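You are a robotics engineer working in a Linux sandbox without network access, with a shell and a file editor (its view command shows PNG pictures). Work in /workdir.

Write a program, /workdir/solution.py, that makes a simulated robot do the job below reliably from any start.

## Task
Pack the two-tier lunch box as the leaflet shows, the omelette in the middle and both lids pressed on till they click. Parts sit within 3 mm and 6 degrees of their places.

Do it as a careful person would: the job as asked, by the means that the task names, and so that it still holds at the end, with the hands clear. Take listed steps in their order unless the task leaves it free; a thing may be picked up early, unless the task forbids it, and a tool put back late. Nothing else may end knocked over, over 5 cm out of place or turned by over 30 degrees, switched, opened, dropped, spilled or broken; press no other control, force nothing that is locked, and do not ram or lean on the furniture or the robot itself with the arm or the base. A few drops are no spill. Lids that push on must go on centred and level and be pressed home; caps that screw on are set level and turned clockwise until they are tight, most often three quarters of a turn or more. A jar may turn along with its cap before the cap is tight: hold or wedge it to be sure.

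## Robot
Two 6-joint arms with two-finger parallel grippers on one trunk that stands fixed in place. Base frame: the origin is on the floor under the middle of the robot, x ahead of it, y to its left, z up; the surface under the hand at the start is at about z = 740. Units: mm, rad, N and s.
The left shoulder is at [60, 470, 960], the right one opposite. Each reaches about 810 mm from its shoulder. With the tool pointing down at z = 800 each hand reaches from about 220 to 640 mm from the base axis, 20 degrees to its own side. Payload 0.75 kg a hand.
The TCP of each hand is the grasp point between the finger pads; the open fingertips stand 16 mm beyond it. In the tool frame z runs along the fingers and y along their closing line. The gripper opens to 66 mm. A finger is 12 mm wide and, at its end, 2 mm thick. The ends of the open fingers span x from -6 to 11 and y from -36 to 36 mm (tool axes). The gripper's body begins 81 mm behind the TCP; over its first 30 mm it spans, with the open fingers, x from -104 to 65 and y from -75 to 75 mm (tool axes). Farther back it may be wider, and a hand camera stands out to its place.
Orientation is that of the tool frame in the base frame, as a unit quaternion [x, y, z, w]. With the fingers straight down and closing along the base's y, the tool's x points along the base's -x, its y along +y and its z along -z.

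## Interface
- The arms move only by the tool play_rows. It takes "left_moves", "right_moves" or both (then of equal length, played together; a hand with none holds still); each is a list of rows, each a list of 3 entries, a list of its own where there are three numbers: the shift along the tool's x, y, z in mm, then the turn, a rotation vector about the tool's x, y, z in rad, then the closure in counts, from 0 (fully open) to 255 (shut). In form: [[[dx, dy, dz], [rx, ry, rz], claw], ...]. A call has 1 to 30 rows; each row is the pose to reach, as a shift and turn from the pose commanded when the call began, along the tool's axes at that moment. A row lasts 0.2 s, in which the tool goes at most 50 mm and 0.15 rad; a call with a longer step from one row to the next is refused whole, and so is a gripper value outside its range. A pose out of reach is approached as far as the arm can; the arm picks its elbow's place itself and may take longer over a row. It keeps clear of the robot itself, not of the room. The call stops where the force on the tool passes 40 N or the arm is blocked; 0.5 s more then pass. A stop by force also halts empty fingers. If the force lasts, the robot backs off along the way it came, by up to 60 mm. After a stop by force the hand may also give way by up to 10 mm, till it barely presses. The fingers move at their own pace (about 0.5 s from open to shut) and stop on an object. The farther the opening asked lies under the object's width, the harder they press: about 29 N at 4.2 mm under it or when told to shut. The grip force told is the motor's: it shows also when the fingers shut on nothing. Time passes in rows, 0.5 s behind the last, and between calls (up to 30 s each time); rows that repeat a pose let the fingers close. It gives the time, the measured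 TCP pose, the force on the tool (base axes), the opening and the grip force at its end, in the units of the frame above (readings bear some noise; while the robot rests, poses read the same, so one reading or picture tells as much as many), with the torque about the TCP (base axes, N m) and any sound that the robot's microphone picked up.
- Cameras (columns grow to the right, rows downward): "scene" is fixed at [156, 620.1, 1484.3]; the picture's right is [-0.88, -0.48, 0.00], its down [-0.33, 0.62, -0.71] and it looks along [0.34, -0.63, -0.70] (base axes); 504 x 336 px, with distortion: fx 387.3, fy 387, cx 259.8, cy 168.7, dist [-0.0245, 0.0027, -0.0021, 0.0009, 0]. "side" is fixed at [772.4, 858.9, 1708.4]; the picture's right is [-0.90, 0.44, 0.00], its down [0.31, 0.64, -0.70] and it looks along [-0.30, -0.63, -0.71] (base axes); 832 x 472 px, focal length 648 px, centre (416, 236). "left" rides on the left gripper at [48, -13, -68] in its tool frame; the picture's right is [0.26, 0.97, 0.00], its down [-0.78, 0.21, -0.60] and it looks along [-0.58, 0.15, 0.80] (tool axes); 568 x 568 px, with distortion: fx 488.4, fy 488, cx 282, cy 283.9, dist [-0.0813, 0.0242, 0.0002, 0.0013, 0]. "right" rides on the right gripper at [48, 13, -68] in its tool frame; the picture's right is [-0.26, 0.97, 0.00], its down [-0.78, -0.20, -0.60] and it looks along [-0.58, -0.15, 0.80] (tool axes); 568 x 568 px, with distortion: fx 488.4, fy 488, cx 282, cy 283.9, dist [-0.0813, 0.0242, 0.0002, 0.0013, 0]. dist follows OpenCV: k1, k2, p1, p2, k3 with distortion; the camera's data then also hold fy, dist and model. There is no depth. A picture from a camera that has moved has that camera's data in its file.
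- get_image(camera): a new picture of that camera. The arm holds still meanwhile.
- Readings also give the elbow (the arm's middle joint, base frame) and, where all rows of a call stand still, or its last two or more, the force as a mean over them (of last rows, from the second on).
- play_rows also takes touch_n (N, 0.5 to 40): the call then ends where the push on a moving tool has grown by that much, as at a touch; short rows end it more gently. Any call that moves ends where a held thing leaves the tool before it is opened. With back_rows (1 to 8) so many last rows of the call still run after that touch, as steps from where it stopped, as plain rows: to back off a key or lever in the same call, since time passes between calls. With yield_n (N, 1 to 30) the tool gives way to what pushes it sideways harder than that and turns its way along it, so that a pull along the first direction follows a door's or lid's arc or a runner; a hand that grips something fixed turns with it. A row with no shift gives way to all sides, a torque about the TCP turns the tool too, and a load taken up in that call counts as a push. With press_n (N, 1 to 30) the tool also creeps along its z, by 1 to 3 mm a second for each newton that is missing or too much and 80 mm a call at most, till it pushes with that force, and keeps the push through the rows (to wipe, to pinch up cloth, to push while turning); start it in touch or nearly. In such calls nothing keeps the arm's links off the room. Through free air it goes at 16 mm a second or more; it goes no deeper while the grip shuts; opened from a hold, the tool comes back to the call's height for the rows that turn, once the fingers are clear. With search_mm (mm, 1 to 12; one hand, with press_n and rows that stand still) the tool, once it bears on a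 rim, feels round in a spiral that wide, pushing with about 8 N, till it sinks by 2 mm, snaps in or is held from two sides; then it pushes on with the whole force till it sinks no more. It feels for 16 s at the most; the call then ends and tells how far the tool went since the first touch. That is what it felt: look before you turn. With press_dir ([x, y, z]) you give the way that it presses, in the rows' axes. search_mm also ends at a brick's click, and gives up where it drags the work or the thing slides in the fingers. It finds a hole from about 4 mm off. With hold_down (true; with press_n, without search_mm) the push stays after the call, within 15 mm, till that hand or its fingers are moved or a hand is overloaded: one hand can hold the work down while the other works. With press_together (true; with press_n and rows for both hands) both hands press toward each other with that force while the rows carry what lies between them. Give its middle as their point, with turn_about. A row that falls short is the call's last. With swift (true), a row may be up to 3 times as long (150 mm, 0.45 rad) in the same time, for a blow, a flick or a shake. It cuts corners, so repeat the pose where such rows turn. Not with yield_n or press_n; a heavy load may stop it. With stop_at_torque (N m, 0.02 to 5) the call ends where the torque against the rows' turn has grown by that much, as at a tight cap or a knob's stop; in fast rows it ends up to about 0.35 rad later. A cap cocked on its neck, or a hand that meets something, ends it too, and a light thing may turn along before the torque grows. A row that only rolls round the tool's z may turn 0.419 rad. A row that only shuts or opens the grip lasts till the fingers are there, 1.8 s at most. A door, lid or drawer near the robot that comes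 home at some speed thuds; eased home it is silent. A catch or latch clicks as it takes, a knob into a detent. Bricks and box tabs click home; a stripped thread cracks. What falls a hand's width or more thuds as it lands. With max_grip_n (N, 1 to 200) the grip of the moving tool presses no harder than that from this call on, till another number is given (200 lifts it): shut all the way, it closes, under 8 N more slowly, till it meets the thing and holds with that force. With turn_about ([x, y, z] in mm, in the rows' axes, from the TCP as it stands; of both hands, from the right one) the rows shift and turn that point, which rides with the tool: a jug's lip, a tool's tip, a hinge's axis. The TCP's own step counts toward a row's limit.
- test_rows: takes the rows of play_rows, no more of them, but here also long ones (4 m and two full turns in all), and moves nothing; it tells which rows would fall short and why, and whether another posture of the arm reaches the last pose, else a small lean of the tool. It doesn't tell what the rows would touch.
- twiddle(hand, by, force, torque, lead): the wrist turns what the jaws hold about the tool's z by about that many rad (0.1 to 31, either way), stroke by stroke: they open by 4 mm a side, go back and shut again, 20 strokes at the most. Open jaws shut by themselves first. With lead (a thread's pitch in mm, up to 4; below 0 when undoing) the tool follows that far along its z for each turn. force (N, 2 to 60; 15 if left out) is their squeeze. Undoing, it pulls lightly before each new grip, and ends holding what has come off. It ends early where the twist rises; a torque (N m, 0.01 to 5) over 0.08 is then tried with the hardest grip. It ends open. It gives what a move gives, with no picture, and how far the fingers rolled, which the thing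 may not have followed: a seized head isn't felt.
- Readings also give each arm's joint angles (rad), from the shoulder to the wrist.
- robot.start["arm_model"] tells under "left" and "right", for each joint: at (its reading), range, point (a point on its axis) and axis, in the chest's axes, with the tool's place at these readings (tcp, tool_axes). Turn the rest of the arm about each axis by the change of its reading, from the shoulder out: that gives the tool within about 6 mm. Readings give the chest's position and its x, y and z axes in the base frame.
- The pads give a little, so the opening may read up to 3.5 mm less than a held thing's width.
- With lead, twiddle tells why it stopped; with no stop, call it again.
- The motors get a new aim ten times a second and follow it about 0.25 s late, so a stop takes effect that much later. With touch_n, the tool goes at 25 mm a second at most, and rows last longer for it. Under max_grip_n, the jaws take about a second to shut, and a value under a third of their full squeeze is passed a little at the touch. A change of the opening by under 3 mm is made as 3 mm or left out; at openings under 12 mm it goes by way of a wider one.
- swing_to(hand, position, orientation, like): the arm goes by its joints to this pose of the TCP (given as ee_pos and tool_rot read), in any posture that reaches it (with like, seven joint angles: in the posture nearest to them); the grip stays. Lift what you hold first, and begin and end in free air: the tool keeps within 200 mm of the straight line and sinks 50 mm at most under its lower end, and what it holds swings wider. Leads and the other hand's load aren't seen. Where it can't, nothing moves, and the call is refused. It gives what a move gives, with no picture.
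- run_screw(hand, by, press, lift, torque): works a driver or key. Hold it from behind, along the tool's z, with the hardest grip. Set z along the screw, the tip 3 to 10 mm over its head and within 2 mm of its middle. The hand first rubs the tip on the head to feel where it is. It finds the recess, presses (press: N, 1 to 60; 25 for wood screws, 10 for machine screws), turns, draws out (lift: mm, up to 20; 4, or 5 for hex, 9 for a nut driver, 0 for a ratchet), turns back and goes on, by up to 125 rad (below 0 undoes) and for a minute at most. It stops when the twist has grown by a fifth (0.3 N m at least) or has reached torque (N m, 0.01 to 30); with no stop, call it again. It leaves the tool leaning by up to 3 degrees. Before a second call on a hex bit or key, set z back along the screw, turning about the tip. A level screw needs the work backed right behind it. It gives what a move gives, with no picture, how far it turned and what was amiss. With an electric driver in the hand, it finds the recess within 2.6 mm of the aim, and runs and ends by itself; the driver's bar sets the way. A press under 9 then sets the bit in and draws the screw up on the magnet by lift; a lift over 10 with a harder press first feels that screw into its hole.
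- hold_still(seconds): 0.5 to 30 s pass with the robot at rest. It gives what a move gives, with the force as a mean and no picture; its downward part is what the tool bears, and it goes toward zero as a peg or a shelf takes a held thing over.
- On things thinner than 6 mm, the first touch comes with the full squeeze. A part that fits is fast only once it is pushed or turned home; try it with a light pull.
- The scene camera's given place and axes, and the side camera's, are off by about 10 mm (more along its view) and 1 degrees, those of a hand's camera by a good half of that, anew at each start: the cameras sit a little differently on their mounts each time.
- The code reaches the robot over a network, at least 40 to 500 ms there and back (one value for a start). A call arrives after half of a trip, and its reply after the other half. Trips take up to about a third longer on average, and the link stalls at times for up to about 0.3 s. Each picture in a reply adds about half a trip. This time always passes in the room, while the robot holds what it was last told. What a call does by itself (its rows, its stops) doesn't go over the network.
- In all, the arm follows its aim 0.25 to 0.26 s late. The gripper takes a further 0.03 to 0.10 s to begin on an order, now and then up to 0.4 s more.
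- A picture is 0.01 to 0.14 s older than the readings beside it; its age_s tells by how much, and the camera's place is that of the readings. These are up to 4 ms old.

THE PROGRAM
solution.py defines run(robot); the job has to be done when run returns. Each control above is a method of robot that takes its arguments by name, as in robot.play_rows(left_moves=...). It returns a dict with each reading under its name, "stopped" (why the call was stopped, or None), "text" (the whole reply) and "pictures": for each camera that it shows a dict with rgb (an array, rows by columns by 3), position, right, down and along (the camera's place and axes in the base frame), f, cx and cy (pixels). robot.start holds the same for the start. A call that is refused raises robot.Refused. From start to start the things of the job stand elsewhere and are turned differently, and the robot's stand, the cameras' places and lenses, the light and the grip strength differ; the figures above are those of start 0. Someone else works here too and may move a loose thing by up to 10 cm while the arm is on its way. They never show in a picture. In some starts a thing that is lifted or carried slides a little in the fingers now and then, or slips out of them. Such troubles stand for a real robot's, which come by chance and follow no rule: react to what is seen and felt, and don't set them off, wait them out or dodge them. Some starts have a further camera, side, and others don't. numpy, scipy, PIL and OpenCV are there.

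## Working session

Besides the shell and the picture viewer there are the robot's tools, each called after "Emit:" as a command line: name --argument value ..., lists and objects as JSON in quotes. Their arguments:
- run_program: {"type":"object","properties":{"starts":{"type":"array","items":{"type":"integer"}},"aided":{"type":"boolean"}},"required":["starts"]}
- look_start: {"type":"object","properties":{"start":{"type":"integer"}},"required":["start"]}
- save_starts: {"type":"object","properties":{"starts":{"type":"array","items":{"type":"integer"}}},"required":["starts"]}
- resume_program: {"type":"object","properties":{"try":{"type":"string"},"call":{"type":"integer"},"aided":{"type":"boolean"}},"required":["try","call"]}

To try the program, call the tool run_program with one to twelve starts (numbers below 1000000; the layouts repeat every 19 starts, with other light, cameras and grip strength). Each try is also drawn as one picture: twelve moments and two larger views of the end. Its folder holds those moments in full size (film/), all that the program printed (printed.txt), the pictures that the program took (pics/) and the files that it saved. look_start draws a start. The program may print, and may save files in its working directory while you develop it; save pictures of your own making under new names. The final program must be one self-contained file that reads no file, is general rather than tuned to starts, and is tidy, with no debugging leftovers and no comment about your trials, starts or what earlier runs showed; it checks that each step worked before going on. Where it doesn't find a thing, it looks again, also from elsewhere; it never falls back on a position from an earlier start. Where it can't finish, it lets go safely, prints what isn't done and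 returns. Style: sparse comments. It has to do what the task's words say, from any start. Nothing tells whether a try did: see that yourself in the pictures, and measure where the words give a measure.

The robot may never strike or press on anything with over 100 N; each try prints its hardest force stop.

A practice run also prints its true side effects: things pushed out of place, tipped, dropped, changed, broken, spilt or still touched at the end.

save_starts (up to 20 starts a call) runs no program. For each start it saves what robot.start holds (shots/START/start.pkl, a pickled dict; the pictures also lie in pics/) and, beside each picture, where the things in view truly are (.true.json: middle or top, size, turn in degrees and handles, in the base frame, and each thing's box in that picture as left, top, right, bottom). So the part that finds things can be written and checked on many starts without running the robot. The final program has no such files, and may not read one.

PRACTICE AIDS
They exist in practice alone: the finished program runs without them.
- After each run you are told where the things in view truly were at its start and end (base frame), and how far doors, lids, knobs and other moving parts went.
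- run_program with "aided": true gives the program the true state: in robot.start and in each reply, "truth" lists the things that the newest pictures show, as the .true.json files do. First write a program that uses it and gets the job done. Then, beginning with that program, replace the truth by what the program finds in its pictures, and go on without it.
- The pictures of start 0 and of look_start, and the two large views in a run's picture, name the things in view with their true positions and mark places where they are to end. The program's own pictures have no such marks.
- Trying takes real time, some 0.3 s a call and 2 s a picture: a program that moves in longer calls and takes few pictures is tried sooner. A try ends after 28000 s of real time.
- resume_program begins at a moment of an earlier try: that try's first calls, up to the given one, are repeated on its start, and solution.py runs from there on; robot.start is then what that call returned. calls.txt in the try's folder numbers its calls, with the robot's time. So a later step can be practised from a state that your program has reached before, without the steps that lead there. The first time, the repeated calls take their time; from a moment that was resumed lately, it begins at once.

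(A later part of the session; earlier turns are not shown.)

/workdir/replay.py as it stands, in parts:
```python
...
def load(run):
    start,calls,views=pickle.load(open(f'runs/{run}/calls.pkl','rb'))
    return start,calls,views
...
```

View /workdir/runs/032_start118/film.png

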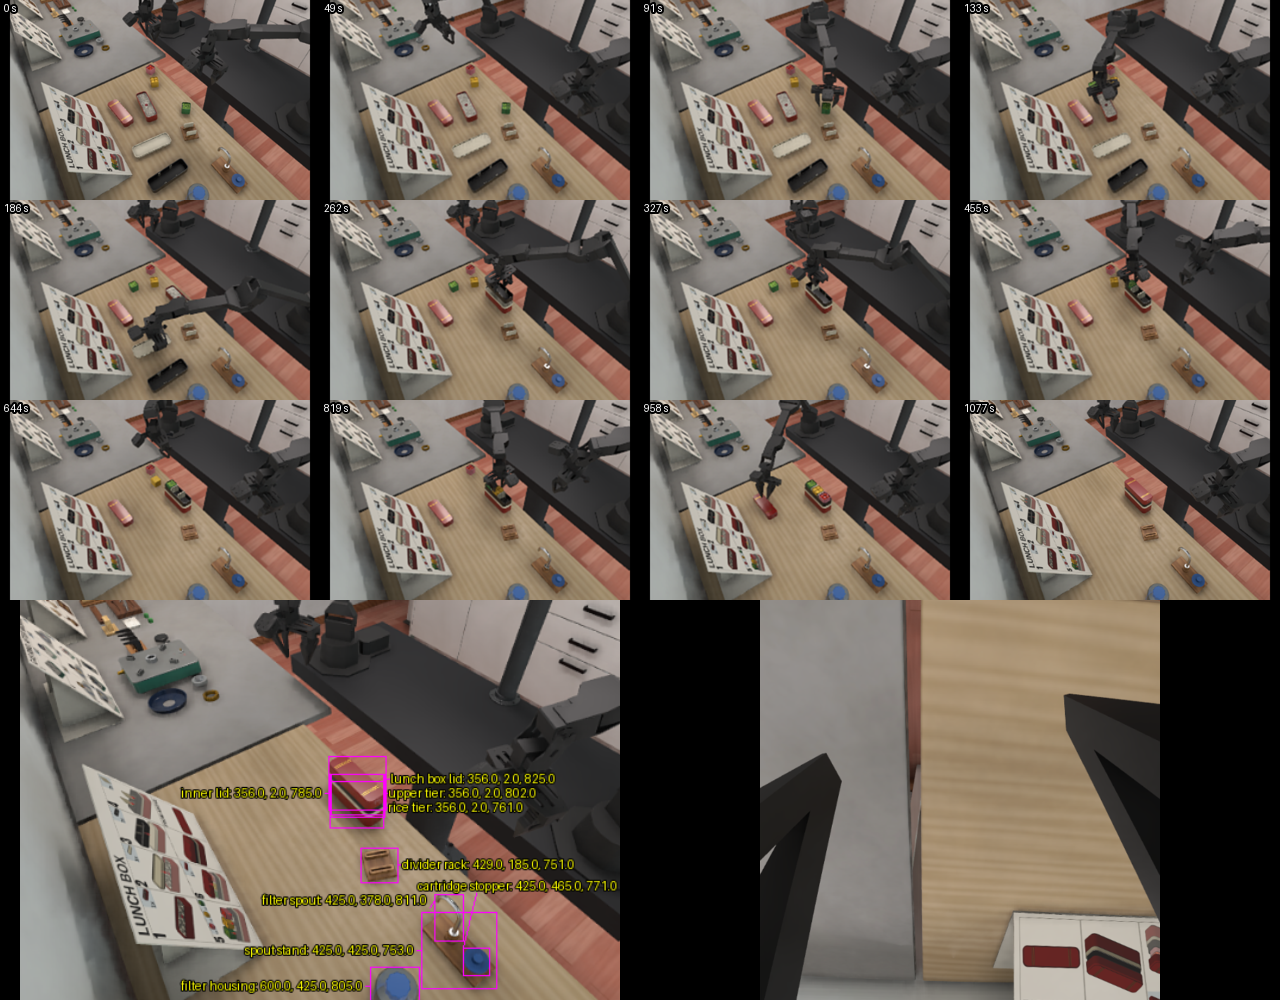

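```bash
cd /workdir && python - <<'EOF'
import cv2,glob,json,numpy as np,re
def pics(s): return sorted(glob.glob(f'runs/032_start{s}/pics/*_[lr]*.png'))
def pose(f): j=json.load(open(f[:-3]+'json')); return np.array(j['position']),np.array(j['along'])
def review(s,box):
    best=None
    for f in pics(s):
        p,a=pose(f); t=(835-p[2])/a[2]; q=p+a*t
        if np.linalg.norm(q[:2]-box)<18 and 225<t<275 and a[2]<-0.88: best=f
    return best
fs=[review(110,(358,30)),review(112,(357,24))]; print(fs)
P=pics(118); L=[f for f in P[-26:]]
print([f[-13:-4] for f in L])
ims=[cv2.resize(cv2.imread(f),(568,568)) for f in fs if f]
top=np.hstack(ims+[np.zeros((568,568,3),np.uint8)]*(3-len(ims)))
sm=[cv2.putText(cv2.resize(cv2.imread(f),(213,213)),f[-13:-4],(4,14),0,.45,(0,255,255)) for f in L[-24:]]
im=np.vstack([top]+[np.hstack(sm[k:k+8]) for k in (0,8,16)])
cv2.imwrite('tmp.png',(255*(im/255)**.75).astype(np.uint8))
EOF
```

```text
['runs/032_start110/pics/433_left.png', 'runs/032_start112/pics/407_right.png']
['/473_left', '478_right', '/479_left', '491_right', '/492_left', '/512_left', '513_right', '/516_left', '520_right', '522_right', '533_right', '536_right', '538_right', '/548_left', '553_right', '555_right', '564_right', '568_right', '/569_left', '573_right', '/574_left', '582_right', '/583_left', '587_right', '/592_left', '593_right']
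```

View /workdir/tmp.png

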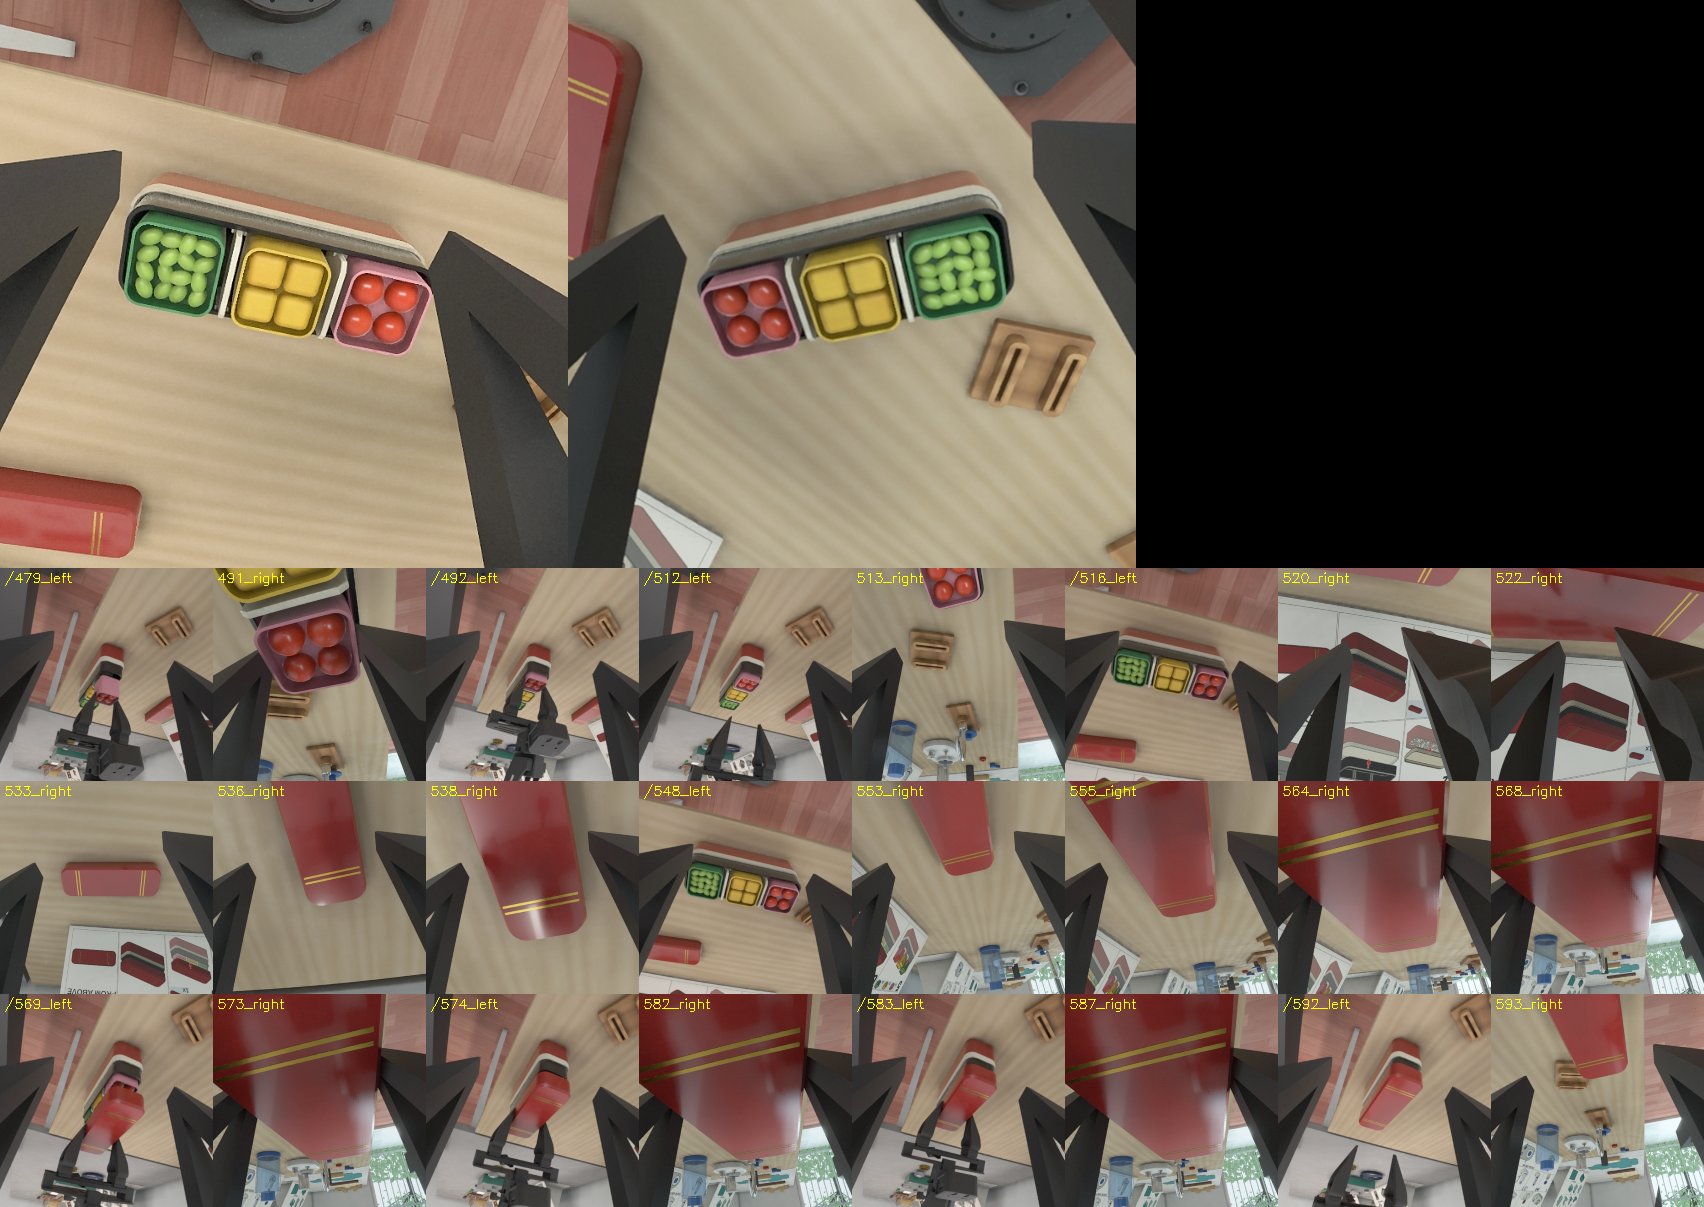

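```bash
cd /workdir && cmp solution.py old/final_b.py && echo identical && python -m py_compile solution.py && echo compiles && wc -l solution.py && grep -nE "open\(|pickle|truth|imwrite|imread|np\.load|np\.save" solution.py; echo "grep done"; ls -d */ | head -30
```

```text
identical
compiles
1751 solution.py
grep done
__pycache__/
old/
pics/
runs/
shots/
src/
start0/
v/
```

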